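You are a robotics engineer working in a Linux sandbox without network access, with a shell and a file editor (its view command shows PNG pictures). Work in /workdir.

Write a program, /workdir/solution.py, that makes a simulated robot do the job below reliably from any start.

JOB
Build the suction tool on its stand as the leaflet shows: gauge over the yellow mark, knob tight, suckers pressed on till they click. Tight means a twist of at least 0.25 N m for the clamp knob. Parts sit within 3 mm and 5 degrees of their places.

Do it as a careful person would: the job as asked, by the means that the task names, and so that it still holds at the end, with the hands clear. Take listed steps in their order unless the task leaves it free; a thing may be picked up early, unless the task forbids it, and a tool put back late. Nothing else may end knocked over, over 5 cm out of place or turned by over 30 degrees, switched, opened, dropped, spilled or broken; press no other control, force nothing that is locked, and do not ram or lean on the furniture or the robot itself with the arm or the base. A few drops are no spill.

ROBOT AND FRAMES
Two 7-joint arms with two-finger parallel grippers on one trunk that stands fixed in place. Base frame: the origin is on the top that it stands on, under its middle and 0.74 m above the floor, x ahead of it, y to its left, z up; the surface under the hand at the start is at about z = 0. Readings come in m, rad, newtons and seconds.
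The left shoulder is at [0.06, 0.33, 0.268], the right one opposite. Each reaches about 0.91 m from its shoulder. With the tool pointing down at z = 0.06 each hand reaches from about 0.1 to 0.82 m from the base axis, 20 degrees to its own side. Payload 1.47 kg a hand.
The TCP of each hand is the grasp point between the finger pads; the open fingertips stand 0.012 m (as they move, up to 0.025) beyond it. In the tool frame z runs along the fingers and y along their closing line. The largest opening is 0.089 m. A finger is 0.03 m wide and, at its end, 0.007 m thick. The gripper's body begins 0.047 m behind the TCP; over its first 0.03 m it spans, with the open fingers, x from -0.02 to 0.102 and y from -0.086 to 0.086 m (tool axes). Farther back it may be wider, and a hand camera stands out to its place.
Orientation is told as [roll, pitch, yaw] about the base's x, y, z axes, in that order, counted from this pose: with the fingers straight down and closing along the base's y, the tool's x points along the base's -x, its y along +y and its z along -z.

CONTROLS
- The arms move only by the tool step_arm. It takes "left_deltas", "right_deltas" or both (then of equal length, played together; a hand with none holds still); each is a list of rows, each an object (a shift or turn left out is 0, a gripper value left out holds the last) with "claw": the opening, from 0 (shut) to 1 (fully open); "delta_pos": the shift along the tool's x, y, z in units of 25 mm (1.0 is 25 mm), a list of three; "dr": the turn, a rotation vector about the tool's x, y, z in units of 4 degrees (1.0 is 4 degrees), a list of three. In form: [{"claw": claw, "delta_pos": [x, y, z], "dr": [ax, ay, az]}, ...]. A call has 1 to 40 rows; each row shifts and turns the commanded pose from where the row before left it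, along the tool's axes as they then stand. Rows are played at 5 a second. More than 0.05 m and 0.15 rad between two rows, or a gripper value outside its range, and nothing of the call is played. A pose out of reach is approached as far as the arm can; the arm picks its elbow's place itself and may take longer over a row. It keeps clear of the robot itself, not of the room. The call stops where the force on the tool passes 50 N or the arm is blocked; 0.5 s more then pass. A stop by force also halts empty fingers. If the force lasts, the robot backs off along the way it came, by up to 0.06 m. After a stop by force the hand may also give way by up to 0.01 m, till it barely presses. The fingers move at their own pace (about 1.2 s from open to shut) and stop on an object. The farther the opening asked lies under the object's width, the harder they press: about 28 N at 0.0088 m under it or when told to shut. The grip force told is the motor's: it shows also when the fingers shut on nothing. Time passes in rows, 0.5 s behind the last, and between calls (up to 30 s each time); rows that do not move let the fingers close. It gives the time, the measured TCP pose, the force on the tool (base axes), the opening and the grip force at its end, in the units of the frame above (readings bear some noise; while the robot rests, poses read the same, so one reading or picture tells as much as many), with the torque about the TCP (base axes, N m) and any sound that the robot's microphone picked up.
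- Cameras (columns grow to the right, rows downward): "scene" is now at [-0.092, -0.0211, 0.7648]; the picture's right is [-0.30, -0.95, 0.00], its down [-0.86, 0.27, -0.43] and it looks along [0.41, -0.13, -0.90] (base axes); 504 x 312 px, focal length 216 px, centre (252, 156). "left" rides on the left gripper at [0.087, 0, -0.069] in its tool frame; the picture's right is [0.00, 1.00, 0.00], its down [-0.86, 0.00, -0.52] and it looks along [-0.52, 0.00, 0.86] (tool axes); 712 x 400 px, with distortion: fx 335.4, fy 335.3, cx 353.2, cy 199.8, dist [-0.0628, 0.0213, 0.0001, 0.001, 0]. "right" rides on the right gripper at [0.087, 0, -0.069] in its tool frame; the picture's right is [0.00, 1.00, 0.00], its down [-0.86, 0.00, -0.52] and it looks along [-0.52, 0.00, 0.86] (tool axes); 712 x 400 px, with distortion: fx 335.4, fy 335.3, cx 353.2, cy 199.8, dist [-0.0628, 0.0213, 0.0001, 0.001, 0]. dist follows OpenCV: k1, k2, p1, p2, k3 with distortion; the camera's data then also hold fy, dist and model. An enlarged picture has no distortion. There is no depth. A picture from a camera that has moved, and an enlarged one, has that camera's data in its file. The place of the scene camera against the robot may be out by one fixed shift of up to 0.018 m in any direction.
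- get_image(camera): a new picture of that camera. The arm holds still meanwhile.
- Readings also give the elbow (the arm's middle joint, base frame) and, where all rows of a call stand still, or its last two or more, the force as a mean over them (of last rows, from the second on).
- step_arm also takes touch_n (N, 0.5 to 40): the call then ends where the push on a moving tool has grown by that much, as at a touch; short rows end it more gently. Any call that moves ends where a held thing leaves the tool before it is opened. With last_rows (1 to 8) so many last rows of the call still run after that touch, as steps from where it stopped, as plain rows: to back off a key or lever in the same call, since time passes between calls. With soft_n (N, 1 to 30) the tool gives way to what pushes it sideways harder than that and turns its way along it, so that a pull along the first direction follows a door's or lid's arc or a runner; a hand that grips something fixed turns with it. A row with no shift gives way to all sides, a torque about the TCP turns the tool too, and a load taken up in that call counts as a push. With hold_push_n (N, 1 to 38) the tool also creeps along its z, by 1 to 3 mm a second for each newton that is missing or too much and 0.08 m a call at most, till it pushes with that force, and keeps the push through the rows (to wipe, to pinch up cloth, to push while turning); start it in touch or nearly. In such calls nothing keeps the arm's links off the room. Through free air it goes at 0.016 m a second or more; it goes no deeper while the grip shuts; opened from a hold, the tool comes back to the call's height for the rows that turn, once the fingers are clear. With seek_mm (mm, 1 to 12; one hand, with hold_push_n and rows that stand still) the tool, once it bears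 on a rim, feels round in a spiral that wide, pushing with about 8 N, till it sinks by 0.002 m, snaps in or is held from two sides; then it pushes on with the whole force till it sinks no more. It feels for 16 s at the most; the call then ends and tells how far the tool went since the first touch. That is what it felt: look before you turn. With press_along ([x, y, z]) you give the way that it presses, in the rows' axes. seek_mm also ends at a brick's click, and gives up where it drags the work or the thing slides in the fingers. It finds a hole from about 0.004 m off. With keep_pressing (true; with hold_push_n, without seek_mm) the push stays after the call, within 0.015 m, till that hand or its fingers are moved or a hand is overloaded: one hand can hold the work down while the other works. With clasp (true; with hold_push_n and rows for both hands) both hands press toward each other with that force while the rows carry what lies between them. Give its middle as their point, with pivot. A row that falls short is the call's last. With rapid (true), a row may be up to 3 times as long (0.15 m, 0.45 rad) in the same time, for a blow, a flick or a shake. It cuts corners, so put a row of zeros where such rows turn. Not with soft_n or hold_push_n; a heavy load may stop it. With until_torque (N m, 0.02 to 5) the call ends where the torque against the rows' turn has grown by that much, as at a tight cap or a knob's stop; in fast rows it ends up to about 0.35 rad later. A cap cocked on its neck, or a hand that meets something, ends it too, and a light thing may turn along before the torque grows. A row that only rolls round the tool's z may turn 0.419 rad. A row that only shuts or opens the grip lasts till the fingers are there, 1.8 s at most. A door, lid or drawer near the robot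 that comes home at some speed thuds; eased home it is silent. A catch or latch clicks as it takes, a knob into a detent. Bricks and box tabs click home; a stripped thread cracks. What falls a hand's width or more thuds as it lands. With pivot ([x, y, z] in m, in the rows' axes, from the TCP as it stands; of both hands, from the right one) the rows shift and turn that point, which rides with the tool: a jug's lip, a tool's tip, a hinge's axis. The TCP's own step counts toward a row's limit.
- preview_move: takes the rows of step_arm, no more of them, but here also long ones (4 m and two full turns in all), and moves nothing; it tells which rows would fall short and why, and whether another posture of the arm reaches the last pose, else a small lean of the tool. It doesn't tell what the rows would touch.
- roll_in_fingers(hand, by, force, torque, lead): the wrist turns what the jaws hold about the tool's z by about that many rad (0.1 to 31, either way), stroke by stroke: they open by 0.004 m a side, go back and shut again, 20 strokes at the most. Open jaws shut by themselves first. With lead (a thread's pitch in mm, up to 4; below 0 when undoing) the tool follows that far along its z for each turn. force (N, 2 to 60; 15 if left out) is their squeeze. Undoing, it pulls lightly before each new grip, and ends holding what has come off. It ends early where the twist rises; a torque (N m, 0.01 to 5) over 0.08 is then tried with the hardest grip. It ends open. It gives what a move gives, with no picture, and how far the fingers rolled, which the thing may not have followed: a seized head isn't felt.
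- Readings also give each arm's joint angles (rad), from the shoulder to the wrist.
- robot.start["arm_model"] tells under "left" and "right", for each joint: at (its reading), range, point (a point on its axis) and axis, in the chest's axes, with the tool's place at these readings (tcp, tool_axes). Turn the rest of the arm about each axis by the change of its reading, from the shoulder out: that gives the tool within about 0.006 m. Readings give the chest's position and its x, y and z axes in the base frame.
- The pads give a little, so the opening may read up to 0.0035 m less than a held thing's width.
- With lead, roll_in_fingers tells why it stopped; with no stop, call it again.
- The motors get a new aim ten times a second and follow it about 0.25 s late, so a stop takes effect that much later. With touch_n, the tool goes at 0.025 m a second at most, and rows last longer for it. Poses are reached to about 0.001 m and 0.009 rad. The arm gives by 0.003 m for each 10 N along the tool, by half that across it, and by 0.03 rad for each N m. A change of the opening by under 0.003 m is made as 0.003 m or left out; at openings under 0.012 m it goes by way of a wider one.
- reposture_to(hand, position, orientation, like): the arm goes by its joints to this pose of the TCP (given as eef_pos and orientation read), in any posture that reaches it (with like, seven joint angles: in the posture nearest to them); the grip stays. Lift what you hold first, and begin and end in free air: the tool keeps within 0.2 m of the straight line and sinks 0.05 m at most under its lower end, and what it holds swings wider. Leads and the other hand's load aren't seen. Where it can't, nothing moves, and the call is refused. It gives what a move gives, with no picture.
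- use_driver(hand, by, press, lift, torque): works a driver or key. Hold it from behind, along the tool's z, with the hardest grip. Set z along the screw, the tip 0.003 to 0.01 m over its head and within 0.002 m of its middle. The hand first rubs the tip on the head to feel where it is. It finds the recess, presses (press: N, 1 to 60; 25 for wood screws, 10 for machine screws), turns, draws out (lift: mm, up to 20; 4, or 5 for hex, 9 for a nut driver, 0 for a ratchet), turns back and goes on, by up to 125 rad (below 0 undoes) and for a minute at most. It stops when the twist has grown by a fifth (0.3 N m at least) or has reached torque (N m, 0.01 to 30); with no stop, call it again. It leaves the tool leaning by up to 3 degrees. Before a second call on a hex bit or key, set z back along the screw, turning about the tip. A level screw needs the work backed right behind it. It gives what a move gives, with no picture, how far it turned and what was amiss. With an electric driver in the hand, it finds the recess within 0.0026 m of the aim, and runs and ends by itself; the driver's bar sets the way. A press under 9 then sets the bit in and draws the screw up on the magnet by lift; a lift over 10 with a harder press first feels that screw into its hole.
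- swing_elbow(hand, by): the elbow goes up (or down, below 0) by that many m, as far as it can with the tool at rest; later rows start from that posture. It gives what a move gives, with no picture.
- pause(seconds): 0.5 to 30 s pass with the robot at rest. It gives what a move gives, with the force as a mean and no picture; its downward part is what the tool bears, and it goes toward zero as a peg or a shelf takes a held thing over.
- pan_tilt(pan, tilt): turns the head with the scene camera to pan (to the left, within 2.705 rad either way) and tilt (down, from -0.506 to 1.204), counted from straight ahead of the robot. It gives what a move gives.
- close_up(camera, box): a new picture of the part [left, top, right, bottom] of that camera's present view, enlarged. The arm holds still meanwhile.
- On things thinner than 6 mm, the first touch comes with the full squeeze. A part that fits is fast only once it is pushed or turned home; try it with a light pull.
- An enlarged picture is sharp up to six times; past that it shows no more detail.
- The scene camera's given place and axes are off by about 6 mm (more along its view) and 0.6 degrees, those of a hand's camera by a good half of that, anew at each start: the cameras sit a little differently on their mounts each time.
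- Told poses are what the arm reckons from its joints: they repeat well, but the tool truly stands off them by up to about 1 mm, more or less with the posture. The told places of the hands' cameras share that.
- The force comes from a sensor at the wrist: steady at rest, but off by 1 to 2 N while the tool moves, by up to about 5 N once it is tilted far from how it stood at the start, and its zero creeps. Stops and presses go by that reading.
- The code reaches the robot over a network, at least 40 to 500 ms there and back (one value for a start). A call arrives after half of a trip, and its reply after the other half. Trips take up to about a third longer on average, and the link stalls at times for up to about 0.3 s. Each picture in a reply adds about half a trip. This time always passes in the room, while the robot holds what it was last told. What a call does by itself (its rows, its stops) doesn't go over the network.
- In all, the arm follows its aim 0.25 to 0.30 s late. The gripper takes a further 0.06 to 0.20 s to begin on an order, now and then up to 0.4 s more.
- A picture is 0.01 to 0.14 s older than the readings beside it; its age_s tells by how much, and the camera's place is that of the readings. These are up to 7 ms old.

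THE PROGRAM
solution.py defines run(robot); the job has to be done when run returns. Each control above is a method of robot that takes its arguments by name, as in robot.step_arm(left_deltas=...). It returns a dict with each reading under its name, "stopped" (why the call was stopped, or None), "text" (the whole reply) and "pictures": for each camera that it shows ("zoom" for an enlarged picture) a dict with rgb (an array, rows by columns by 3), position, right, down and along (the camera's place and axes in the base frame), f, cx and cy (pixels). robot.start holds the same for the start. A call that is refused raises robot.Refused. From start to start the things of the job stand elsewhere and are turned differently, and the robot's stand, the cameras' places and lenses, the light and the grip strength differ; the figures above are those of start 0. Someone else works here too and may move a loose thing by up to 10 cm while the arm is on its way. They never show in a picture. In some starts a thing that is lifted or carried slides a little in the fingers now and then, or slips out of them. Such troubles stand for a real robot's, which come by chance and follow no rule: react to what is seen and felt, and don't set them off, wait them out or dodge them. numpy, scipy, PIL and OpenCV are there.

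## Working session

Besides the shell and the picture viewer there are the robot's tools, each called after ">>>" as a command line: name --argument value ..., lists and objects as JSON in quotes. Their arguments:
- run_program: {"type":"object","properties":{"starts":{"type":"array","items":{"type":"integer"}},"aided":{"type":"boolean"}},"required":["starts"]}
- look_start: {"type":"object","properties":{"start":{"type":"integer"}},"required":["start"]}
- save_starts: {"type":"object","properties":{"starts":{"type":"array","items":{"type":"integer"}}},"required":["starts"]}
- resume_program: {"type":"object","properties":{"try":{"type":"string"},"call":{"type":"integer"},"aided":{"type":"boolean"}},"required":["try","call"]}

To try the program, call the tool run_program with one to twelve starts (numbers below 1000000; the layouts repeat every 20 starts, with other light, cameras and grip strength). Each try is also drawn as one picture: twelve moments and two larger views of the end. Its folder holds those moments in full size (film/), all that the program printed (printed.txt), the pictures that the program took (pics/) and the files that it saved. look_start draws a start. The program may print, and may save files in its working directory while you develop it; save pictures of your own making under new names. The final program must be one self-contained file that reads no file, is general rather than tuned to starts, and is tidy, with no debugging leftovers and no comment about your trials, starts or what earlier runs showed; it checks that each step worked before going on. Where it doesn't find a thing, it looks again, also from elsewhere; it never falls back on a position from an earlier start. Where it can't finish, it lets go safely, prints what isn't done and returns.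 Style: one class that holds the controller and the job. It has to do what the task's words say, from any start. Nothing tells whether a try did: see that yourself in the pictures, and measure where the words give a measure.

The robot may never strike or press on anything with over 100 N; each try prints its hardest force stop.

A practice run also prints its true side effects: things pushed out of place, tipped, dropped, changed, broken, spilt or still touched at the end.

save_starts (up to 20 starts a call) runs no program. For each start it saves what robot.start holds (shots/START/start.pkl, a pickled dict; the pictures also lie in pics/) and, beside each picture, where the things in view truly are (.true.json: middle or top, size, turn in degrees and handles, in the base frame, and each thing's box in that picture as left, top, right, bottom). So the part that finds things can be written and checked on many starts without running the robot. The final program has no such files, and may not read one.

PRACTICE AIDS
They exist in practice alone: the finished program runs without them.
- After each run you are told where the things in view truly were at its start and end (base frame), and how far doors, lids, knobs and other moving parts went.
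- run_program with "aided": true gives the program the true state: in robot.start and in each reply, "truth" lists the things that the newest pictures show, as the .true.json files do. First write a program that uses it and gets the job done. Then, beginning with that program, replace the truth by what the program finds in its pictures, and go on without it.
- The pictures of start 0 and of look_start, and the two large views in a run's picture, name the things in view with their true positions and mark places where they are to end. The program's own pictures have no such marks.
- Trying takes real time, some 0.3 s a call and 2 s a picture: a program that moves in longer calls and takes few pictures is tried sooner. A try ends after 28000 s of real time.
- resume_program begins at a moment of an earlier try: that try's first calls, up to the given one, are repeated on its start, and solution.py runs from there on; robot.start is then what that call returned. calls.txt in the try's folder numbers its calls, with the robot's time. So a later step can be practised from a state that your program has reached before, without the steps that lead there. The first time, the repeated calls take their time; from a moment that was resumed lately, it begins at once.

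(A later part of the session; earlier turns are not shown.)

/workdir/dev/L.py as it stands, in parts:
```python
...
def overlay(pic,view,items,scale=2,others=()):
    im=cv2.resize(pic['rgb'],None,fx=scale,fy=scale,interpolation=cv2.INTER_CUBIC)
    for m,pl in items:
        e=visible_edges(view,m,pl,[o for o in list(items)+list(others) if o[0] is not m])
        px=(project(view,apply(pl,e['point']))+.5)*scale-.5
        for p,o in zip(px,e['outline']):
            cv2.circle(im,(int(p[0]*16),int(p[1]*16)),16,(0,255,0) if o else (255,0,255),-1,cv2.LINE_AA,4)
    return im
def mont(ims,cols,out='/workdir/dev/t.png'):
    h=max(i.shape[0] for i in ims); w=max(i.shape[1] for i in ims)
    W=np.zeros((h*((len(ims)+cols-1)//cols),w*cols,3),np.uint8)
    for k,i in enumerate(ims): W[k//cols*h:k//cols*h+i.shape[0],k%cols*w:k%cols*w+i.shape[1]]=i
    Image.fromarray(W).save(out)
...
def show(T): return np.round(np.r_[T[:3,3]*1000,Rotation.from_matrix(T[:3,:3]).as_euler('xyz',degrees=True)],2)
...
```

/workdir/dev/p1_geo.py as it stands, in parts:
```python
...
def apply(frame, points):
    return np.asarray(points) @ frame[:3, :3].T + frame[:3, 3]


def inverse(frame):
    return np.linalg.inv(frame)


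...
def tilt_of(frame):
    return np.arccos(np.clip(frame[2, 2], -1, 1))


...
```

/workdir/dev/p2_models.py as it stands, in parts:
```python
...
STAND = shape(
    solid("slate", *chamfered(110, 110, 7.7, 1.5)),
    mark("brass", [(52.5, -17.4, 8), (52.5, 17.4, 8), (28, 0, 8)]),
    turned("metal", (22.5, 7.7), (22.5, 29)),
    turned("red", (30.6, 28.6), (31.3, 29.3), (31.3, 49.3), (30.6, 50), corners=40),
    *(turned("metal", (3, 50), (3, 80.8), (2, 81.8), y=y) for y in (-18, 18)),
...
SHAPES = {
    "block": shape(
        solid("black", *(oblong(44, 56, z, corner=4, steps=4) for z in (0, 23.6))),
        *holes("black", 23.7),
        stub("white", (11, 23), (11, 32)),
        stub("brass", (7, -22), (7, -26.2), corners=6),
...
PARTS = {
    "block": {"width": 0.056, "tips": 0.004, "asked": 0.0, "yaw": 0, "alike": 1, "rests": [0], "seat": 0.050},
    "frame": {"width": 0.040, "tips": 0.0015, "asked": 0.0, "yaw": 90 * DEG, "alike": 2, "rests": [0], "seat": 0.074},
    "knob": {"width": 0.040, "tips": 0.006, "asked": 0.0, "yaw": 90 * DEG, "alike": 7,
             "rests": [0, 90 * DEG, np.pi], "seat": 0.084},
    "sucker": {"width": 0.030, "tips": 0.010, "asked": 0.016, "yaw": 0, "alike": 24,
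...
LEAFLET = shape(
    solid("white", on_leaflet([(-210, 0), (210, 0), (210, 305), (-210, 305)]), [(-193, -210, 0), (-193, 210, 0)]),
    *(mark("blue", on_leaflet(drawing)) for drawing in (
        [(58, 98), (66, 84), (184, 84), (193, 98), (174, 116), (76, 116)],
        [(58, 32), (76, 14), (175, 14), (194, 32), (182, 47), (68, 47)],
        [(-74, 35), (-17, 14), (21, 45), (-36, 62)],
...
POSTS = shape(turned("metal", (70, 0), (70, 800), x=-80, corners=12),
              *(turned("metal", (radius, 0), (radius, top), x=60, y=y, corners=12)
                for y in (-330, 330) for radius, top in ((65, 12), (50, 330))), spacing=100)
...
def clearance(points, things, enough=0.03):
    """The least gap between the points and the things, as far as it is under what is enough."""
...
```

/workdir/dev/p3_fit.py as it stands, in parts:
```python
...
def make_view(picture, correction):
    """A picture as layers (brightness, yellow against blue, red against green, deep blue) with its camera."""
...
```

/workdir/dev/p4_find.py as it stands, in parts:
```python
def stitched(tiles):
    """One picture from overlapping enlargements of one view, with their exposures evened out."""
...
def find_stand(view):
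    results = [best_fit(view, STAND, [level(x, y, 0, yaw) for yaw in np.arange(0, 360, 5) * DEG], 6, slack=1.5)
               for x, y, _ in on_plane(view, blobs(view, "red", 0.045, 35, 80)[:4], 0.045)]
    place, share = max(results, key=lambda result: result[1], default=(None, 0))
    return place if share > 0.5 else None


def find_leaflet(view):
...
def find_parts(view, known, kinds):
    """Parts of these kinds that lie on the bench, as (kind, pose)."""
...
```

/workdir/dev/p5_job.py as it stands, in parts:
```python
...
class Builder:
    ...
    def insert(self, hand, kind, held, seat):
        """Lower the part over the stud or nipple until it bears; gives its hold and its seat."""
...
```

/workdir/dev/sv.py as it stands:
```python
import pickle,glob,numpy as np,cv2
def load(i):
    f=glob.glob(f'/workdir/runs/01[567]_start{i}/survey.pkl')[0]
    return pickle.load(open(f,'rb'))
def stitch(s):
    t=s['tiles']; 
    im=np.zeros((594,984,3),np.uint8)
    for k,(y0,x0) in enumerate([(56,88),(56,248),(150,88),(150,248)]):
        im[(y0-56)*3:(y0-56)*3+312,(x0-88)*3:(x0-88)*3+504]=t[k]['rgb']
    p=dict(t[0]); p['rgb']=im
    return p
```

```bash
cd /workdir && sed -n 1,420p dev/p5*.py
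```

```text
# ---------------------------------------------------------------- the job

HANDS = ("left", "right")
PARK = np.array([0.5, -0.25, 0.0, 0.95, 0.0, 2.44, 0.0])
HIGH = 0.34         # a TCP this high passes over the leaflet
CLEAR = 0.16        # and this high it is clear of the tool on its stand
STUD_TOP = 0.0985
HOVER = 0.008       # a part waits this far over the stud or nipple while it is lined up
APPROACH = 0.09     # the hand first stops this far short of its grip
SPREAD = 0.024      # the fingers open this much wider than a part to take it
EASE = 0.012        # and this much to let it go
LEANS = np.array([0, -15, 15, -28, 28, -40, 40]) * DEG
TIGHT = 0.42        # N m, safely over what the knob needs
PITCH = 1.25        # mm, of the stud's thread

# width: across the pads; tips: the fingertips' height over the part's foot; asked: the opening that
# holds it; yaws: the tool's turns against the part that grip it; fits: the part's turns against the
# stand in which it goes on; seat: its foot's height when it is on.
ROUND = np.arange(24) * np.pi / 12
PARTS = {
    "block": {"width": 0.056, "tips": 0.004, "asked": 0.0, "yaws": [0, np.pi], "fits": [0], "seat": 0.050},
    "frame": {"width": 0.040, "tips": 0.0015, "asked": 0.0, "yaws": [-np.pi / 2, np.pi / 2], "fits": [0, np.pi],
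              "seat": 0.074},
    "knob": {"width": 0.040, "tips": 0.006, "asked": 0.0, "yaws": (np.arange(14) + 0.5) * np.pi / 7, "fits": ROUND,
             "seat": 0.084},
    "sucker": {"width": 0.030, "tips": 0.010, "asked": 0.016, "yaws": ROUND, "fits": ROUND, "seat": 0.088},
}


def glide(start, end, step=0.03, turn=0.12, rotation=None):
    """Poses on the straight way from start to end, a row apart."""
    rotation = turn_between(start, end) if rotation is None else rotation
    count = int(max(1, np.ceil(distance(start, end) / step), np.ceil(np.linalg.norm(rotation) / turn)))
    return [moved(start, (end - start)[:3, 3] * k / count, rotation * k / count) for k in range(1, count + 1)]


def at_height(frame, z):
    return moved(frame, (0, 0, z - frame[2, 3]))


def backed(tool, way):
    return tool @ pose((0, 0, -way))


class Builder:
    """Drives both arms and builds the suction tool. A step that goes wrong raises RuntimeError."""

    def __init__(self, robot):
        self.robot = robot
        self.state = dict(robot.start)
        self.sounds = []
        self.chest = pose(self.state["chest position"])
        self.chest[:3, :3] = np.transpose(self.state["chest axes"])
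        self.arms = {hand: {key: np.array(value) for key, value in robot.start["arm_model"][hand].items()}
                     for hand in HANDS}
        self.lenses = dict(robot.start["pictures"])
        self.mounts = {hand: inverse(self.tool(hand)) @ make_view(self.lenses[hand], np.eye(4))["told"]
                       for hand in HANDS}
        self.corrections = {camera: np.eye(4) for camera in (*HANDS, "scene")}
        self.parked = set()
        self.stand = None
        self.stand_for = {}     # the stand's pose as each arm reckons it
        self.leaflet = None
        self.loose = []         # (kind, pose) of the parts that lie about
        self.fitted = []        # (kind, pose) of the parts on the stand
        self.tried = []         # (hand, pose) of the grips tried since the last part went on

    # ------------------------------------------------------------ readings and plain moves

    def call(self, control, **arguments):
        try:
            reply = getattr(self.robot, control)(**arguments)
        except self.robot.Refused as refusal:
            raise RuntimeError(f"{control} was refused: {refusal}") from refusal
        self.state.update(reply)
        self.sounds += [line for line in reply["text"].splitlines() if line.startswith("heard")]
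        return reply

    def tool(self, hand):
        turn = Rotation.from_euler("xyz", self.state[f"{hand}_orientation"]).as_rotvec()
        return pose(self.state[f"{hand}_eef_pos"], turn) @ DOWN

    def opening(self, hand):
        return self.state[f"{hand}_width"]

    def joints(self, hand):
        return np.array(self.state[f"{hand}_joint angles"])

    def step(self, hand, rows, **options):
        self.parked.discard(hand)
        return self.call("step_arm", **{f"{hand}_deltas": rows}, **options)["stopped"]

    def play(self, hand, poses, **options):
        """Pass through the poses; gives why the hand was stopped, or None. Losing a part is an error."""
        while poses:
            steps = [inverse(a) @ b for a, b in zip([self.tool(hand), *poses], poses[:40])]
            stopped = self.step(hand, [{"delta_pos": (step[:3, 3] / 0.025).tolist(),
                                        "dr": (turn_between(np.eye(4), step) / (4 * DEG)).tolist()}
                                       for step in steps], **options)
            if stopped is None:
                poses = poses[40:]
            elif "left the tool" in stopped:
                self.step(hand, [{}] * 3)
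                self.check_hold(hand)
                row = int(re.search(r"row (\d+)", stopped)[1])
                poses = glide(self.tool(hand), poses[row - 1], 0.01) + poses[row:]
            else:
                return stopped
        return None

    def follow(self, hand, poses):
        stopped = self.play(hand, poses)
        if stopped or distance(self.tool(hand), poses[-1]) > 0.015:
            raise RuntimeError(f"the {hand} arm fell short: {stopped or 'out of reach'}")

    def move(self, hand, goal, step=0.02):
        self.follow(hand, glide(self.tool(hand), goal, step, 0.08))

    def settle(self, hand, goal):
        """Move to the pose, and take up what the joints' friction leaves over."""
        for _ in range(3):
            self.move(hand, goal, 0.01)
            if np.hypot(*(self.tool(hand) - goal)[:2, 3]) < 0.35 * MM:
                break

    def feel(self, hand, goal, force, step=0.002):
        """Move until the push has grown by the force; tells whether it did."""
        return self.play(hand, glide(self.tool(hand), goal, step), touch_n=force) is not None

    def grip(self, hand, opening):
        self.step(hand, [{"claw": min(1.0, opening / 0.0887)}, {}, {}])

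    def check_hold(self, hand):
        if self.opening(hand) < 0.0185 or self.state[f"{hand}_grasp_force"] < 4:
            raise RuntimeError("the part is not between the fingers")

    def reposture(self, hand, goal, like):
        self.call("reposture_to", hand=hand, position=goal[:3, 3].tolist(), like=like.tolist(),
                  orientation=Rotation.from_matrix((goal @ DOWN)[:3, :3]).as_euler("xyz").tolist())

    # ------------------------------------------------------------ the arm's model

    def forward(self, hand, joints):
        """The tool's pose, and each joint's point and axis."""
        arm, frame, points, axes = self.arms[hand], self.chest, [], []
        for point, axis, angle in zip(arm["point"], arm["axis"], joints - arm["at"]):
            points.append(apply(frame, point))
            axes.append(frame[:3, :3] @ axis)
            link = np.eye(4)
            link[:3, :3] = cv2.Rodrigues(axis * angle)[0]
            link[:3, 3] = point - link[:3, :3] @ point
            frame = frame @ link
        end = np.eye(4)
        end[:3] = np.column_stack([*arm["tool_axes"], arm["tcp"]])
        return frame @ end, np.array(points), np.array(axes)

    def solve(self, hand, goal, joints, rounds=8):
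        """Joint angles near the given ones that reach the pose, or None."""
        low, high = self.arms[hand]["range"].T
        for _ in range(rounds):
            tool, points, axes = self.forward(hand, joints)
            error = np.r_[(goal - tool)[:3, 3], 0.3 * turn_between(tool, goal)]
            if np.abs(error).max() < 0.5 * MM:
                return joints
            slope = np.vstack([np.cross(axes, tool[:3, 3] - points).T, 0.3 * axes.T])
            for _ in range(2):
                step = slope.T @ np.linalg.solve(slope @ slope.T + 1e-4 * np.eye(6), error)
                slope[:, ((joints >= high) & (step > 0)) | ((joints <= low) & (step < 0))] = 0
            joints = np.clip(joints + step * min(1, 0.4 / np.abs(step).max()), low, high)
        return None

    def bearing(self, hand, goal):
        """The pose's distance and direction from the shoulder, and the wrist's turn from mid range."""
        x, y, _ = goal[:3, 3] - apply(self.chest, self.arms[hand]["point"][0])
        return np.hypot(x, y), np.arctan2(y, x), wrap(np.arctan2(-goal[0, 1], goal[1, 1]) + np.pi - np.arctan2(y, x))

    def posture(self, hand, goal):
        """The plain elbow-up posture for a pose, or None."""
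        _, direction, wrist = self.bearing(hand, goal)
        first, last = np.sign(self.arms[hand]["axis"][[0, 6], 2])
        return self.solve(hand, goal, np.array([first * direction, 0, 0, 1.9, 0, 1.25, last * wrist]), 40)

    def strain(self, hand, goal, twisting=1.5):
        """How awkward a pose is for an arm: 0 in the middle of its range."""
        reach, _, wrist = self.bearing(hand, backed(goal, 0.25))
        return max(0, 0.27 - reach) * 30 + max(0, reach - 0.55) * 15 + twisting * max(0.1 * abs(wrist), abs(wrist) - 2)

    # ------------------------------------------------------------ keeping clear of things

    def things(self, loose=True):
        parts = [*self.fitted, *(self.loose if loose else [])]
        known = [(STAND, self.stand), (LEAFLET, self.leaflet), *((SHAPES[kind], place) for kind, place in parts)]
        return [(model, place) for model, place in known if place is not None]

    def room(self, hand, poses, points):
        """The least gap that these points of the tool keep to anything, over the poses."""
        points = np.vstack([apply(frame, points) for frame in poses])
        robot = [(POSTS, np.eye(4)), (PARKED[HANDS[hand == "left"]], np.eye(4))]
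        return clearance(points, [*self.things(), *robot]) if points[:, 2].min() > -0.002 else 0.0

    def track(self, hand, poses, joints):
        """The joint angles after following the poses, or None where the arm can't or would hit something."""
        links = []
        for frame in poses:
            joints = self.solve(hand, frame, joints)
            if joints is None or abs(joints[2]) > 1.1:
                return None
            points = self.forward(hand, joints)[1]
            links += [np.linspace(points[3], points[4], 8), points[5:]]
        links, near = np.vstack(links), [*self.things(), (PARKED[HANDS[hand == "left"]], np.eye(4))]
        return joints if min(clearance(links, near, 0.07), links[:, 2].min()) > 0.06 else None

    def route(self, hand, start, end, joints, points, heights):
        """A clear way (up or down, across, up or down), as its poses and the last joint angles; or None."""
        vias = [[]] + [[(0.32, y)] for y in (0.0, -0.2, 0.2)]
        if self.leaflet is not None:
            vias += [[apply(self.leaflet, (0.16, y, 0))[:2]] for y in (-0.32, 0.32)]
        short = turn_between(start, end)
        rotations = [short] + [short * (1 - 2 * np.pi / np.linalg.norm(short))] * bool(abs(short[2]) > 0.5)
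        for via, height, rotation in itertools.product(vias, heights, rotations):
            stops = np.array([start[:2, 3], *via, end[:2, 3]])
            lengths = np.r_[0, np.cumsum(np.linalg.norm(np.diff(stops, axis=0), axis=1) + 1e-6)]
            count = int(max(lengths[-1] / 0.025, np.linalg.norm(rotation) / 0.09) * 1.25) + 2
            shares = np.cumsum(np.minimum(np.minimum(np.arange(1, count + 1), np.arange(count, 0, -1)), count / 5))
            across = [moved(start, (*(np.interp(share * lengths[-1], lengths, axis) - axis[0] for axis in stops.T),
                                    height - start[2, 3]), rotation * share) for share in shares / shares[-1]]
            ends = glide(start, at_height(start, height), 0.02), glide(across[-1], end, 0.02)
            if self.room(hand, across, points) > 0.012 and self.room(hand, [*ends[0], *ends[1]], points) > 0.001:
                poses = [*ends[0], *across, *ends[1]]
                final = self.track(hand, poses, joints)
                if final is not None:
                    return poses, final
        return None

    def staging(self, hand, like):
        """Where an arm comes down to from its parked pose, with the wrist turned as for a given pose."""
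        shoulder = apply(self.chest, self.arms[hand]["point"][0])
        direction = -0.5 * np.sign(shoulder[1])
        wrist = np.clip(self.bearing(hand, like)[2], -2.8, 2.8)
        return level(*shoulder[:2], HIGH, direction) @ level(0.28, 0, 0, wrist + np.pi) @ DOWN

    def way_to(self, hand, goal, from_park):
        start = self.staging(hand, goal) if from_park else self.tool(hand)
        joints = self.posture(hand, start) if from_park else self.joints(hand)
        low, high = sorted((start[2, 3], goal[2, 3]))
        heights = [high, *(z for z in (0.24, 0.17, low, HIGH) if z >= low and z != high)]
        return self.route(hand, start, goal, joints, gripper_points(0.0887), heights)

    def travel(self, hand, goal):
        """Take the empty hand to a pose, with the other arm parked."""
        self.park(HANDS[hand == "left"])
        way = None if hand in self.parked else self.way_to(hand, goal, False)
        if way is None:
            if self.way_to(hand, goal, True) is None:
                raise RuntimeError("there is no clear way for the hand")
            self.park(hand)
            start = self.staging(hand, goal)
            self.parked.discard(hand)
            self.reposture(hand, start, self.posture(hand, start))
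            way = self.way_to(hand, goal, False)
        if way is None:
            raise RuntimeError("there is no clear way for the hand")
        self.follow(hand, way[0])

    def park(self, hand):
        """Put the arm up over its shoulder, out of the scene camera's view and the other arm's way."""
        if hand in self.parked:
            return
        start = self.tool(hand)
        way = self.stand is not None and self.way_to(hand, self.staging(hand, start), False)
        self.play(hand, way[0] if way else glide(start, at_height(start, 0.45)))
        self.reposture(hand, self.forward(hand, PARK)[0], PARK)
        self.grip(hand, 0.0887)
        self.parked.add(hand)

    # ------------------------------------------------------------ looking

    def look(self, hand, point, radius):
        """An enlarged view from the hand's camera that takes in this much round a point."""
        lens = self.lenses[hand]
        size = np.array(lens["rgb"].shape[1::-1])
        local = apply(inverse(self.tool(hand) @ self.mounts[hand] @ self.corrections[hand]), point)
        half = size / 2 * np.clip(2 * radius * lens["f"] / local[2] / size[1], 0.2, 1)
        middle = np.clip((lens["cx"], lens["cy"]) + lens["f"] * local[:2] / local[2], half, size - half)
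        reply = self.call("close_up", camera=hand, box=np.r_[middle - half, middle + half].round().astype(int).tolist())
        return make_view(reply["pictures"]["zoom"], self.corrections[hand])

    def own_fingers(self, hand):
        return fingers(self.opening(hand)), self.tool(hand)

    def overview(self, pan=0.0, tilt=1.05):
        for hand in HANDS:
            self.park(hand)
        self.call("pan_tilt", pan=pan, tilt=tilt)
        tiles = [self.call("close_up", camera="scene", box=[left, top, left + 168, top + 104])["pictures"]["zoom"]
                 for top in (56, 150) for left in (88, 248)]
        return make_view(stitched(tiles), self.corrections["scene"])

    def find_workplace(self):
        """Find the stand and the leaflet, and true up all three cameras on the stand."""
        for pan, tilt in ((0, 1.05), (0, 0.85), (0.6, 1.0), (-0.6, 1.0)):
            view = self.overview(pan, tilt)
            self.stand, self.leaflet = find_stand(view), find_leaflet(view)
            if self.stand is not None and self.leaflet is not None:
                break
        else:
            raise RuntimeError("the stand and its leaflet were not found")
        seen = self.stand
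        for hand in sorted(HANDS, key=lambda hand: self.bearing(hand, seen)[0]):
            self.calibrate(hand)
        if not self.stand_for:
            raise RuntimeError("neither hand could measure the stand")
        shift = pose((self.stand - seen)[:3, 3])
        self.corrections["scene"] = inverse(view["told"]) @ shift @ view["told"]
        self.leaflet = shift @ self.leaflet

    def calibrate(self, hand):
        """Look at the stand from several sides, and solve for its pose and the camera's true seat."""
        reach, direction, _ = self.bearing(hand, self.stand)
        marks, seen = np.array([(x, y, z) for x in (-1, 1) for y in (-1, 1) for z in (0, 1.5)]) * 0.04, []
        for wrist, height in zip(np.array([-150, -90, -30, 30, 90, 150]) * DEG, itertools.cycle((0.17, 0.145))):
            spot = level(*self.stand[:2, 3], height, direction) @ pose((min(0, 0.64 - reach), 0, 0))
            try:
                self.travel(hand, spot @ level(0, 0, 0, wrist + np.pi) @ DOWN)
            except RuntimeError:
                continue
            view = self.look(hand, apply(self.stand, (0, 0, 0.04)), 0.1)
            guesses = [moved(self.stand, turn=turn * DEG * UP) for turn in (-3, 0, 3)]
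            place, share = best_fit(view, STAND, guesses, 30, [self.own_fingers(hand)], 1.2, (5, 5, 8, 1, 1, 3))
            if share > 0.5:
                seen.append((view["told"], apply(inverse(view["told"]) @ place, marks)))
        if len(seen) < 3:
            return

        def misfit(values):
            stand = apply(level(*values[6:8], 0, values[8]), marks)
            gaps = [apply(told @ pose(values[:3], values[3:6]), points) - stand for told, points in seen]
            return np.r_[np.ravel(gaps) / (0.7 * MM), values[:3] / (5 * MM), values[3:6] / (0.4 * DEG)]

        values = least_squares(misfit, [0] * 6 + [*self.stand[:2, 3], yaw_of(self.stand)], loss="soft_l1").x
        self.corrections[hand] = pose(values[:3], values[3:6])
        self.stand_for[hand] = level(*values[6:8], 0, values[8])
        self.stand = next(iter(self.stand_for.values()))

    def note_parts(self, view, hiding=()):
        """Bring the list of loose parts up to date; what the view can't show stays on it."""
        known = [*self.things(loose=False), *hiding]
        found, hidden = find_parts(view, known), covered(view, known)
        for kind, place in self.loose:
            pixels = project(view, apply(place, SHAPES[kind]["corners"]))
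            shown = in_picture(view, pixels).all() and not hidden[tuple(pixels.astype(int).T[::-1])].any()
            again = [at for other, at in found if other == kind and (kind != "sucker" or distance(at, place) < 0.025)]
            if not shown and not again:
                found.append((kind, place))
        self.loose = found

    def search_for(self, kind):
        """Survey the bench, from further places as long as no such part shows."""
        for pan, tilt in ((0, 1.05), (0.6, 1.1), (-0.6, 1.1)):
            self.note_parts(self.overview(pan, tilt))
            if any(other == kind for other, _ in self.loose):
                return
        raise RuntimeError(f"no loose {kind} was found")

    # ------------------------------------------------------------ choosing a grip

    def seats(self, hand, kind):
        """The poses in which a part of this kind may be fitted."""
        part = PARTS[kind]
        middles = [self.stand_for[hand]] if hand in self.stand_for else []
        if middles and kind == "sucker":
            middles = [dict(self.fitted)["frame"] @ level(x * MM, y * MM, 0, 0) for x, y in NIPPLES]
            middles = [middle for middle in middles if all(
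                other != kind or np.hypot(*(middle - place)[:2, 3]) > 0.01 for other, place in self.fitted)]
        return [at_height(middle, part["seat"]) @ level(0, 0, 0, yaw) for middle in middles for yaw in part["fits"]]

    def free_spots(self, hand, kind):
        """Poses on the bare bench from which a part is easy to take."""
        radius, spots = np.linalg.norm(SHAPES[kind]["corners"][:, :2], axis=1).max(), []
        for x, y in itertools.product(np.arange(0, 0.29, 0.035), np.arange(-0.28, 0.29, 0.035)):
            spot = self.stand @ level(x, y, 0, 0)
            column = apply(spot, [(0, 0, z) for z in (0.005, 0.02, 0.08, 0.11)])
            gap = clearance(column, [*self.things(), (POSTS, np.eye(4))], radius + 0.08) - radius
            strain = min(self.strain(fitter, spot @ DOWN, 0) for fitter in self.stand_for)
            if gap > 0.025 and strain < 1:
                spots.append((2 * strain + self.strain(hand, spot @ DOWN, 0) + np.hypot(x, y) + 0.1 / gap, spot))
        spots.sort(key=lambda spot: spot[0])
        return [spot @ level(0, 0, 0, yaw) for _, spot in spots[:5] for yaw in ROUND[::3]]

    def grips(self, hand, kind, place, leans):
        """The tool poses that have room to grip the part, each with its cost."""
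        part = PARTS[kind]
        points = gripper_points(part["width"] + SPREAD)
        middle = apply(place, (0, 0, part["tips"] + 0.008))
        for yaw, lean in itertools.product(part["yaws"], leans):
            grasp = (level(*middle, yaw_of(place) + yaw) @ DOWN @ pose(turn=(0, lean, 0))
                     @ pose((0, 0, 0.008 - fingertip(part["width"]))))
            lowest = apply(grasp, [(x, 0, fingertip(part["width"])) for x in (-0.015, 0.015)])[:, 2].min()
            grasp = moved(grasp, max(0, 0.0015 - lowest) * UP)
            gap = self.room(hand, [backed(grasp, way) for way in (0, 0.02, 0.05)], points)
            if gap > 0.004:
                again = sum(hand == tried and distance(grasp, at) < 0.015
                            and np.linalg.norm(turn_between(grasp, at)) < 0.4 for tried, at in self.tried)
                yield self.strain(hand, grasp) + 0.03 / gap + 2 * abs(lean) + again, grasp

    def way_with(self, hand, kind, start, joints, held, goal):
        """A clear way for the held part to just over its goal, or None."""
        hover = at_height(goal, STUD_TOP + HOVER if goal[2, 3] > 0.03 else 0.015) @ inverse(held)
        load = np.vstack([gripper_points(PARTS[kind]["width"]), apply(held, SHAPES[kind]["point"][::12])])
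        heights = [max(start[2, 3], hover[2, 3]) + lift for lift in (0.005, 0.02, 0.07, 0.14)] + [HIGH]
        return self.route(hand, start, hover, joints, load, heights)

    def plan(self, kind, goals, leans):
        """Choose a part, a hand, a grip and a goal with room and ways between them; or None.

        The chosen part is taken off the list of loose ones.
        """
        everything, choices = self.loose, []
        goals = {hand: goals(hand, kind) for hand in HANDS}
```

```bash
cd /workdir && sed -n '421,$p' dev/p5*.py; cat dev/p6_dev.py
```

```text
        for hand, (index, (other, place)) in itertools.product(HANDS, enumerate(everything)):
            if other == kind and goals[hand]:
                self.loose = everything[:index] + everything[index + 1:]
                bias = self.strain(hand, goals[hand][0] @ DOWN, 0) - 2 / (1 + 20 * distance(place, self.stand))
                choices += [(cost + bias, hand, self.loose, place, grasp)
                            for cost, grasp in self.grips(hand, kind, place, leans)]
        easing = gripper_points(PARTS[kind]["width"] + EASE)
        for _, hand, self.loose, place, grasp in sorted(choices, key=lambda choice: choice[0]):
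            way = self.posture(hand, grasp) is not None and self.way_to(hand, backed(grasp, APPROACH), True)
            joints = self.track(hand, [*glide(way[0][-1], grasp), backed(grasp, 0.03)], way[1]) if way else None
            held, ends = inverse(grasp) @ place, []
            for goal in goals[hand] if joints is not None else []:
                tool = goal @ inverse(held)
                gap = self.room(hand, [tool], easing[easing[:, 2] < 0])
                swing = abs(self.bearing(hand, grasp)[2] - self.bearing(hand, tool)[2])
                if gap > 0.003:
                    ends.append((self.strain(hand, tool) + 0.02 / gap + 0.15 * swing, goal))
            for _, goal in sorted(ends, key=lambda end: end[0])[:4]:
                if self.way_with(hand, kind, backed(grasp, 0.03), joints, held, goal):
                    return hand, place, grasp, goal
        self.loose = everything
        return None

    # ------------------------------------------------------------ picking a part up

    def sight(self, hand, kind, place, reach):
        """Measure a loose part that lies within reach mm of where it is expected."""
        model = SHAPES[kind]
        size = np.linalg.norm(np.ptp(model["corners"], axis=0)[:2]) / 2
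        view = self.look(hand, apply(place, (0, 0, 0.012)), size + reach * MM)
        turns = [0] if kind == "sucker" else np.arange(-0.5, 0.51, 0.25) * reach * DEG
        found, share = best_fit(view, model, [moved(place, turn=turn * UP) for turn in turns], reach,
                                [*self.things(), self.own_fingers(hand)],
                                spread=(5, 5, 1, 0.3, 0.3, 0 if kind == "sucker" else 8))
        if share < 0.45:
            raise RuntimeError(f"the {kind} is not where it was seen")
        return level(*found[:2, 3], place[2, 3], yaw_of(found))

    def pick(self, hand, kind, place, grasp):
        """Take the part, following it by sight all the way down; gives its pose in the tool's frame."""
        part, held = PARTS[kind], inverse(grasp) @ place
        self.tried.append((hand, grasp))
        self.travel(hand, backed(grasp, APPROACH))
        self.grip(hand, part["width"] + SPREAD)
        place = self.sight(hand, kind, place, 20)
        for _ in range(4):
            self.move(hand, backed(place @ inverse(held), 0.04))
            place, before = self.sight(hand, kind, place, 12), place
            if distance(place, before) < 2 * MM:
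                break
        grasp = place @ inverse(held)
        if self.room(hand, [grasp], gripper_points(self.opening(hand))) < 0.001:
            raise RuntimeError(f"the {kind} lies too close to something for this grip")
        self.settle(hand, backed(grasp, 0.033))
        if self.feel(hand, grasp, 6, 0.004):
            raise RuntimeError(f"the fingers met something on their way down to the {kind}")
        place = self.sight(hand, kind, place, 6)
        if distance(place @ inverse(held), self.tool(hand)) > 4 * MM:
            raise RuntimeError(f"the {kind} moved away from the fingers")
        self.grip(hand, part["asked"])
        self.check_hold(hand)
        grasp = self.tool(hand)
        self.follow(hand, glide(grasp, moved(grasp, 0.008 * UP), 0.004) + glide(moved(grasp, 0.008 * UP),
                                                                                backed(grasp, 0.03), 0.008))
        return moved(held, ((inverse(grasp) @ place - held)[:3, 3]) * (1, 0, 1))

    # ------------------------------------------------------------ fitting it

    def in_hand(self, hand, kind, held):
        """Measure how the part sits in the fingers; gives that and the part as it now looks."""
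        self.check_hold(hand)
        tool, others = self.tool(hand), [self.own_fingers(hand)]
        model = sucker(min(1.0, self.opening(hand) / 0.0295)) if kind == "sucker" else SHAPES[kind]
        place = tool @ held
        if kind == "sucker":
            place = tool @ moved(DOWN, held[:3, 3], np.cross(-UP, held[:3, 2]))
        view = self.look(hand, apply(place, (0, 0, 0.012)), {"sucker": 0.03, "frame": 0.1}.get(kind, 0.04))
        guesses = [moved(place, -drop * MM * UP, tool[:3, 1] * pitch * DEG + UP * yaw * DEG)
                   for drop in (0, 4, 8) for pitch in (0, -8, 8) for yaw in ((0, -17, 17) if kind == "knob" else (0,))]
        spread = (4, 1, 4, 1, 6, {"knob": 15, "sucker": 0}.get(kind, 1.5))
        results = [fit(view, model, guess, spread, others, 1.5, tool[:3, :3])
                   for guess in (place, search(view, model, guesses, 6, others))]
        place, share = max(results, key=lambda result: result[1])
        if share < 0.3:
            raise RuntimeError(f"the {kind} doesn't sit properly in the fingers")
        return inverse(tool) @ place, (model, place)

    def line_up(self, hand, kind, held, seat):
        """Measure the held part and what it goes on from the same spot; gives its hold and its seat."""
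        held, part = self.in_hand(hand, kind, held)
        model, base = (SHAPES["frame"], dict(self.fitted)["frame"]) if kind == "sucker" else (STAND, self.stand_for[hand])
        others = [thing for thing in self.things() if thing[0] is not model] + [part, self.own_fingers(hand)]
        view = self.look(hand, seat[:3, 3] - 0.02 * UP, 0.06 if kind == "sucker" else 0.1)
        found, share = fit(view, model, base, (0.7, 0.7, 0.7, 0.1, 0.1, 0.3), others, 1.0)
        point = apply(found @ inverse(base), seat[:3, 3]) if share > 0.4 else seat[:3, 3]
        return held, level(*point, yaw_of(part[1] if kind in ("knob", "sucker") else seat))

    def insert(self, hand, kind, held, seat):
        """Lower the part over the stud or nipple until it bears; gives its hold and its seat."""
        slack = {"knob": 0.0105, "sucker": 0.004}.get(kind, 0.002)
        for _ in range(4):
            self.move(hand, at_height(seat, STUD_TOP + HOVER) @ inverse(held), 0.005)
            held, aim = self.line_up(hand, kind, held, seat)
            self.settle(hand, at_height(aim, STUD_TOP + 0.003) @ inverse(held))
            goal = moved(aim, -0.003 * UP) @ inverse(held)
            for feeling_round in (False, True, True):
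                if feeling_round:
                    self.step(hand, [{}] * 5, hold_push_n=9, seek_mm=3, press_along=(-self.tool(hand)[2, :3]).tolist())
                self.feel(hand, moved(goal, (self.tool(hand) - goal)[:3, 3] * (1, 1, 0) * feeling_round), 5)
                if (self.tool(hand) @ held - aim)[2, 3] < slack:
                    return held, aim
            self.move(hand, at_height(self.tool(hand) @ held, STUD_TOP + HOVER) @ inverse(held), 0.005)
        raise RuntimeError(f"the {kind} would not go on")

    def release(self, hand, kind):
        self.grip(hand, PARTS[kind]["width"] + EASE)
        self.move(hand, at_height(self.tool(hand), CLEAR), 0.01)

    def tighten(self, hand, seat):
        """Run the knob down the stud until the twist is reached."""
        self.grip(hand, 0.050)
        self.settle(hand, level(*seat[:2, 3], self.tool(hand)[2, 3], yaw_of(self.tool(hand) @ DOWN)) @ DOWN)
        for _ in range(6):
            stopped = self.call("roll_in_fingers", hand=hand, by=31, force=15, torque=TIGHT, lead=PITCH)["stopped"]
            if stopped and "torque asked" in stopped:
                return
        raise RuntimeError("the knob did not come tight")

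    def clicked(self):
        """Whether the last thing heard of the sucker was its snapping on, and not its popping off."""
        sounds = re.findall("snap|click|pop", " ".join(self.sounds))
        return bool(sounds) and sounds[-1] != "pop"

    def press_home(self, hand, seat):
        """Press on the sucker's cup with the shut fingertips, harder each time, until it clicks."""
        top = level(*seat[:2, 3], seat[2, 3] + 0.029 + fingertip(0.0), yaw_of(self.tool(hand) @ DOWN)) @ DOWN
        for force in (24, 33, 40, 40):
            if self.clicked():
                return
            self.grip(hand, 0.0)
            self.settle(hand, moved(top, 0.005 * UP))
            self.feel(hand, moved(top, -0.018 * UP), force, 0.001)
            self.move(hand, at_height(top, CLEAR), 0.005)
        if not self.clicked():
            raise RuntimeError("a sucker did not click")

    def inspect(self, hand, kind, seat):
        """Measure the part that was let go on its seat; gives its pose."""
        self.grip(hand, 0.0887)
        view = self.look(hand, apply(seat, (0, 0, 0.012)), {"frame": 0.09, "block": 0.05}.get(kind, 0.035))
        turns = np.arange(0, 51, 5) if kind == "knob" else [0]
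        guesses = [moved(seat, rise * MM * UP, turn * DEG * UP) for turn in turns for rise in (0, 4, 8)]
        place, share = best_fit(view, SHAPES[kind], guesses, 2, [*self.things(), self.own_fingers(hand)],
                                spread=(1, 1, 3, 1, 1, 0 if kind == "sucker" else 4))
        if share < 0.4 or distance(place, seat) > 2.5 * MM or tilt_of(place) > 4 * DEG:
            raise RuntimeError(f"the {kind} is not on its seat")
        return level(*place[:2, 3], seat[2, 3], yaw_of(place))

    def carry(self, hand, kind, held, goal):
        way = self.way_with(hand, kind, self.tool(hand), self.joints(hand), held, goal)
        if way is None:
            raise RuntimeError(f"there is no clear way for the {kind}")
        self.follow(hand, way[0])

    def set_aside(self, kind):
        """Move a part that can't be taken straight from above to where it can."""
        plan = self.plan(kind, self.free_spots, LEANS)
        if plan is None:
            raise RuntimeError(f"no hand can get at the {kind}")
        hand, place, grasp, spot = plan
        held = self.pick(hand, kind, place, grasp)
        self.carry(hand, kind, held, spot)
        self.feel(hand, moved(spot, -0.004 * UP) @ inverse(held), 3)
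        self.grip(hand, PARTS[kind]["width"] + SPREAD)
        self.move(hand, backed(self.tool(hand), APPROACH), 0.01)
        self.loose.append((kind, spot))

    def fit_part(self, kind):
        self.search_for(kind)
        plan = self.plan(kind, self.seats, [0])
        if plan is None:
            return self.set_aside(kind)
        hand, place, grasp, seat = plan
        held = self.pick(hand, kind, place, grasp)
        self.carry(hand, kind, held, seat)
        self.sounds.clear()
        held, seat = self.insert(hand, kind, held, seat)
        if kind == "knob":
            self.tighten(hand, seat)
        self.release(hand, kind)
        if kind == "sucker":
            self.press_home(hand, seat)
        self.fitted.append((kind, self.inspect(hand, kind, seat)))
        self.tried.clear()

    def let_go(self):
        for hand in HANDS:
            if hand not in self.parked:
                self.grip(hand, self.opening(hand) + 0.015)
                self.play(hand, glide(self.tool(hand), backed(self.tool(hand), 0.05), 0.01))
                self.park(hand)

    def build(self):
        steps = ["block", "frame", "knob"] + ["sucker"] * len(NIPPLES)
        try:
            self.find_workplace()
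            for _ in range(24):
                if len(self.fitted) == len(steps):
                    break
                try:
                    self.fit_part(steps[len(self.fitted)])
                except RuntimeError as setback:
                    print(f"Setback: {setback}.")
                    self.let_go()
        except RuntimeError as failure:
            print(f"Giving up: {failure}.")
        self.let_go()
        left = steps[len(self.fitted):]
        print(f"Not fitted: {', '.join(left)}." if left else "The suction tool is built.")


def run(robot):
    Builder(robot).build()

# ======== dev wrapper
import time as _time, pickle as _pk, traceback as _tb
_LOG=open('log.txt','w'); _REC=[]
def _log(*a): print(*a,file=_LOG,flush=True)
def _show(T): return '['+' '.join(f'{x:.1f}' for x in np.r_[T[:3,3]*1000,Rotation.from_matrix(T[:3,:3]).as_euler('xyz',degrees=True)])+']'
def _fmt(x):
    if isinstance(x,np.ndarray) and x.shape==(4,4): return _show(x)
    if isinstance(x,np.ndarray): return str(np.round(x,3).tolist()) if x.size<9 else '..'
    if isinstance(x,(tuple,list)): return '('+','.join(_fmt(y) for y in x[:8])+')'
    if isinstance(x,dict): return '{}'
    if isinstance(x,float): return f'{x:.4g}'
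    return str(x)
_NAMES={id(v):k for k,v in {**SHAPES,'stand':STAND,'leaflet':LEAFLET}.items()}
_fit=fit; _cur={}
def fit(view,model,guess,spread,others=(),*a,**k):
    r=_fit(view,model,guess,spread,others,*a,**k)
    if _cur.get('cam')!='scene' and _cur.get('in')!='note_parts':
        _log(f"      fit {_NAMES.get(id(model),'squashed')} pic{_cur.get('n')} {_show(r[0])} d={np.round((r[0]-guess)[:3,3]*1000,1).tolist()} share {r[1]:.2f}")
        _REC.append(dict(n=_cur.get('n'),where=_cur.get('in'),name=_NAMES.get(id(model),'squashed'),guess=guess,place=r[0],share=r[1],camera=view['camera'],spread=spread,
            others=[(_NAMES.get(id(m)),p) for m,p in others],width=_cur['b'].opening(_cur['cam']),tool=_cur['b'].tool(_cur['cam']),truth=_cur.get('truth')))
    return r
class Dev(Builder):
    n=0
    def call(self,control,**k):
        _cur['b']=self; self.n+=1
        try: r=super().call(control,**k)
        except RuntimeError as e: _log('   REFUSED',e); raise
        if control=='close_up':
            _cur.update(cam=k['camera'],n=self.n,truth=r.get('truth')); self.truth=r.get('truth')
            if k['camera']=='scene': self.truths.update({(t_['name'],*t_['centre']):t_ for t_ in self.truth or []})
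            return r
        if control=='pan_tilt': self.truths={}
        h=k.get('hand') or next((x for x in HANDS if x+'_deltas' in k),None)
        if h:
            ex=[l[:160] for l in r['text'].split('\n') if not l.startswith(('left','right','chest','head','time','stopped','truth'))]
            op={a:b for a,b in k.items() if not a.endswith('deltas') and a not in('position','orientation','like','hand')}
            _log(f"   #{self.n} {control[:4]} {h[0]} t={r.get('time')} n={len(k.get(h+'_deltas',[]))} {op or ''} {_show(self.tool(h)@DOWN)} F={r[h+'_force']} T={r[h+'_wrist_torque']} w={r[h+'_width']}/{r[h+'_grasp_force']} q3,7={r[h+'_joint angles'][2]},{r[h+'_joint angles'][6]}",(r['stopped'] or '')[:90],*ex)
        return r
def _wrap(name):
    f=getattr(Builder,name)
    def g(self,*a,**k):
        old=_cur.get('in'); _cur['in']=name; t=_time.process_time()
        if name in ('fit_part','pick','insert','tighten','press_home','calibrate','let_go','set_aside'): _log('>>',name,_fmt(a[:2]))
        try: r=f(self,*a,**k)
        except RuntimeError as e: _log('!!',name,e); raise
        finally: _cur['in']=old
        extra=''
        if name in('in_hand','sight','inspect') and getattr(self,'truth',None):
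            pl=r[1][1] if name=='in_hand' else r
            c=apply(pl,{'block':(-.003,0,.012),'frame':(0,0,.012),'knob':(0,0,.0105),'sucker':(0,0,.0145)}[a[1]])
            ts=[t_ for t_ in self.truth if a[1] in t_['name']]
            if ts:
                t_=min(ts,key=lambda t_:np.linalg.norm(c-t_['centre'])); extra=f"ERR {np.round((c-t_['centre'])*1000,1).tolist()} tilt {np.degrees(tilt_of(pl)):.1f} true tilt {t_['tilt']}"
        if name=='note_parts': extra=' '.join(f"{k_[:2]}({p[0,3]*1000:.0f},{p[1,3]*1000:.0f},{np.degrees(tilt_of(p)):.0f})" for k_,p in self.loose)+''.join(f" ODD {t_['name'][-6:]}{t_['centre']} tilt {t_['tilt']}" for t_ in (getattr(self,'truths',None) or {}).values() if 'leaf' not in t_['name'] and t_['tilt']>4)
        if name=='calibrate': extra=_fmt((self.corrections[a[0]],self.stand_for.get(a[0])))
        _log('<<',name,_fmt(r) if r is not None else '',extra,f'cpu {_time.process_time()-t:.1f}')
        return r
    setattr(Dev,name,g)
for _n in ('fit_part','pick','insert','tighten','press_home','calibrate','let_go','plan','in_hand','sight','inspect','line_up','note_parts','set_aside')+tuple(globals().get('_EXTRA',())):
    if hasattr(Builder,_n): _wrap(_n)
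def run(robot):
    try: Dev(robot).build()
    except Exception: _log(_tb.format_exc()); raise
    finally: _pk.dump(_REC,open('rec.pkl','wb')); _LOG.close()
```

View /workdir/start0/pics/000_scene.png

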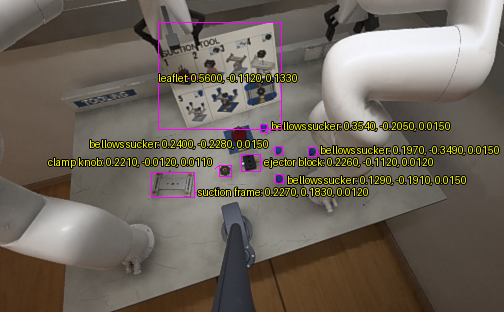

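```bash
cd /workdir && ls runs | tail -30 && cat dev/L.py dev/tsurvey.py dev/tplan.py dev/pic.py dev/st.py dev/lg.py
```

```text
016_start2
016_start3
016_start4
016_start5
016_start6
016_start7
016_start8
016_start9
017_start11
017_start12
017_start13
017_start14
017_start15
017_start16
017_start17
017_start18
017_start19
018_start0
018_start20
019_start20
020_start0
021_start0
022_start1
022_start4
023_start0
023_start2
023_start3
023_start5
023_start6
023_start7
import pickle,types,glob,time
from PIL import Image
for f in ('p1_geo','p2_models','p3_fit','p4_find'): exec(open(f'/workdir/dev/{f}.py').read())
def NS(d): return types.SimpleNamespace(**d)
def overlay(pic,view,items,scale=2,others=()):
    im=cv2.resize(pic['rgb'],None,fx=scale,fy=scale,interpolation=cv2.INTER_CUBIC)
    for m,pl in items:
        e=visible_edges(view,m,pl,[o for o in list(items)+list(others) if o[0] is not m])
        px=(project(view,apply(pl,e['point']))+.5)*scale-.5
        for p,o in zip(px,e['outline']):
            cv2.circle(im,(int(p[0]*16),int(p[1]*16)),16,(0,255,0) if o else (255,0,255),-1,cv2.LINE_AA,4)
    return im
def mont(ims,cols,out='/workdir/dev/t.png'):
    h=max(i.shape[0] for i in ims); w=max(i.shape[1] for i in ims)
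    W=np.zeros((h*((len(ims)+cols-1)//cols),w*cols,3),np.uint8)
    for k,i in enumerate(ims): W[k//cols*h:k//cols*h+i.shape[0],k%cols*w:k%cols*w+i.shape[1]]=i
    Image.fromarray(W).save(out)
def P(f): return pickle.load(open('/workdir/'+f,'rb'))
def show(T): return np.round(np.r_[T[:3,3]*1000,Rotation.from_matrix(T[:3,:3]).as_euler('xyz',degrees=True)],2)
np.set_printoptions(suppress=True,linewidth=160)
exec(open('/workdir/dev/L.py').read())
import sys,json; sys.path.insert(0,'dev')
from sv import load
_bf=best_fit; log=[]
def best_fit(view,model,*a,**k):
    r=_bf(view,model,*a,**k); log.append(({id(v):k for k,v in {**SHAPES,'stand':STAND,'leaf':LEAFLET}.items()}[id(model)][:2],round(float(r[1]),2))); return r
res={}
for i in range(20):
    s=load(i); t0=time.time(); log.clear(); pic=stitched(s['tiles']); v=make_view(pic,np.eye(4))
    S=find_stand(v); L=find_leaflet(v); parts=find_parts(v,[(STAND,S),(LEAFLET,L)] if L is not None else [(STAND,S)],list(PARTS))
    err=[]
    for t in s['truth']:
        n=t['name'].split()[-1]
        if n=='leaflet': continue
        c=[(np.linalg.norm(p[:2,3]-t['centre'][:2]),p) for k,p in parts if k==n]
        if not c or min(c,key=lambda x:x[0])[0]>.03: print('MISSING',n,t['centre']); continue
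        p=min(c,key=lambda x:x[0])[1]; err.append(p[:2,3]-t['centre'][:2])
        if n in('block','frame') and abs(wrap(yaw_of(p)-(t['yaw']-90)*DEG,2*np.pi if n=='block' else np.pi))>3*DEG: print('YAW',n,show(p),t['yaw'])
    res[i]=dict(S=S,L=L,parts=parts,shift=np.mean(err,0))
    print(i,len(parts),max(tilt_of(p) for k,p in parts).round(1),round(time.time()-t0,1),' '.join(f'{a}{b*100:.0f}' for a,b in log[2:]))

exec(open('/workdir/dev/L.py').read()); exec(open('/workdir/dev/p5_job.py').read())
import sys
lay=P('dev/layouts.pkl')
for i in [int(a) for a in sys.argv[1:]] or range(20):
    r=types.SimpleNamespace(start=P(f'shots/{i}/start.pkl')); b=Builder(r); L=lay[i]; sh=pose((*-L['shift'],0))
    b.stand=sh@L['S']; b.leaflet=sh@L['L']; b.loose=[(k,sh@p) for k,p in L['parts']]; b.stand_for={h:b.stand for h in HANDS}; b.parked=set(HANDS)
    out=[]; t=time.time()
    for kind in ['block','frame','knob']+['sucker']*4:
        p=b.plan(kind,b.seats,[0])
        if p is None:
            p=b.plan(kind,b.free_spots,LEANS)
            if p is not None:
                h,pl,g,seat=p; gap=b.room(h,[g],gripper_points(PARTS[kind]['width']+.024))
                out.append(f'MOVE {h[0]} g{gap*1000:.0f} lean{np.degrees(tilt_of(g@DOWN)):.0f} {show(pl)[:2].round()}>{show(seat)[:2].round()}'); b.loose.append((kind,seat))
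                p=b.plan(kind,b.seats,[0])
        if p is None: out.append('FAIL '+str([show(p)[:2].round().tolist() for k,p in b.loose if k==kind])); break
        h,pl,g,seat=p
        gap=b.room(h,[g],gripper_points(PARTS[kind]['width']+.024)); B=b.bearing(h,g); B2=b.bearing(h,seat@inverse(pl)@g)
        out.append(f'{kind[0]}{h[0]} r{B[0]*100:.0f} g{gap*1000:.0f} w{np.degrees(B[2]):.0f}>{np.degrees(B2[2]):.0f}'); b.fitted.append((kind,seat))
    print(i,'|'.join(out),round(time.time()-t))
import glob,json,numpy as np
from PIL import Image
def calls(run): return [l.split()[-1] for l in open(f'/workdir/runs/{run}/calls.txt') if l[:1].isdigit()]
def pic(run,n):
    k=sum(c in('close_up','get_image') for c in calls(run)[:n])
    f=sorted(glob.glob(f'/workdir/runs/{run}/pics/*zoom*.png'))[k-1]
    d={a:(np.array(b) if isinstance(b,list) else b) for a,b in json.load(open(f[:-4]+'.json')).items()}; d['rgb']=np.array(Image.open(f).convert('RGB')); return d
import sys,re,glob
# compact per-part summary of the runs given by prefix
for d in sorted(sum((glob.glob(f'/workdir/runs/{p}*') for p in sys.argv[1:]),[]),key=lambda s:[int(x) for x in re.findall(r'\d+',s)]):
    try: L=open(d+'/log.txt').read().split('\n')
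    except: continue
    out=[]; ph=''
    for l in L:
        l=re.sub(r", 'press_along': \[.*?\]",'',l)
        m=re.match(r'>> (\w+) \((.*)',l)
        if m:
            ph=m[1]
            if ph=='pick': a=m[2].split(','); out.append(f'\n  {a[0][0]}-{a[1][:2]}')
            continue
        if l.startswith('!! fit_part'): out.append('!!'+l[12:60])
        if 'Traceback' in l: out.append('CRASH')
        if l.startswith('<< in_hand'): out.append('|')
        m=re.match(r'\s+#(\d+) (\w+) .*? \[(\S+) (\S+) (\S+) .*F=\[.*?, .*?, (.*?)\].* w=(\S+)',l)
        if m:
            if 'heard' in l: out.append('<'+l.split('heard: ')[1][:12].strip()+'>')
            if ph=='pick' and 'sucker' and float(m[7].split('/')[1])>2 and out and '-su' in ''.join(out).split('\n')[-1]: out.append(m[7][2:])
            if ph in('insert','press_home') and ('touch_n' in l or 'seek' in l): out.append(('S' if 'seek' in l else 'P' if ph=='press_home' else 't')+f"{float(m[5]):.0f}"+('' if 'stopped' in l or 'seek' in l else '~'))
            if m[2]=='roll': out.append('R'+re.search(r'rolled: (\d+)',l)[1]+('!' if 'torque asked' in l else ''))
    print(d.split('/')[-1],' '.join(out))
import sys,re
# usage: lg.py rundir from_pattern nlines [all]
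L=open(f'/workdir/runs/{sys.argv[1]}/log.txt').read().split('\n')
pat=sys.argv[2]; occ=1
if '@' in pat: pat,occ=pat.split('@'); occ=int(occ)
i=[k for k,l in enumerate(L) if re.search(pat,l)][occ-1]; n=int(sys.argv[3]); full=len(sys.argv)>4
if n<0: L=L[max(0,i+n):i+1]
else: L=L[i:i+n]
for l in L:
    l=re.sub(r", 'press_along': \[.*?\]",'',l)
    if not full and l.startswith('   #') and not re.search('stopped|heard|roll|twist|touch|hold_push',l): continue
    l=re.sub(r' q3,7=\S+| cpu \S+| t=\S+','',l); l=l.replace('the force on the tool changed by as much as was asked; the','TOUCH').replace('stopped in ','').replace(' (right hand):','').replace(' (left hand):','')
    if 'roll' not in l: l=re.sub(r' T=\[.*?\]','',l)
    l=re.sub(r'<< (in_hand|line_up) \(.*\) ',r'<< \1 ',l).replace(', ',',')
    print(l.strip()[:330])
```

```bash
cd /workdir && cat > dev/t.py <<'E'
exec(open('/workdir/dev/L.py').read())
import sys; sys.path.insert(0,'dev')
from sv import load
ims=[]
for i in (0,2,7,14,19):
    s=load(i); pic=stitched(s['tiles']); v=make_view(pic,np.eye(4))
    S=find_stand(v); L=find_leaflet(v); parts=find_parts(v,[(STAND,S),(LEAFLET,L)],list(PARTS))
    for k,p in parts:
        if tilt_of(p)>.1: print(i,k,show(p),show(inverse(S)@p)[:2], clearance(apply(p,SHAPES[k]['corners']),[(POSTS,np.eye(4))]))
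    ims.append(overlay(pic,v,[(SHAPES[k],p) for k,p in parts if tilt_of(p)>.1],1)[::1,::1])
mont([cv2.resize(i,None,fx=.7,fy=.7,interpolation=cv2.INTER_AREA) for i in ims[:4]],2)
E
python3 dev/t.py
```

```text
0 knob [   7.46    3.11   20.5  -180.      0.   -120.77] [ 332.81 -100.84] -0.0027619464213168316
2 knob [-17.25 359.88  20.86 -90.     0.   -73.35] [-107.3  -622.77] -0.0056401481019737465
7 knob [   4.16  -12.59   20.5  -180.      0.    -91.66] [ 393.36 -252.54] -0.003965471102061774
14 knob [-31.27 375.2   20.86 -90.     0.   -74.46] [ -48.36 -644.35] 0.008803438779575887
19 knob [-12.79  10.31  20.86 -90.     0.     1.01] [ 139.14 -425.47] -0.017179077150743755
```

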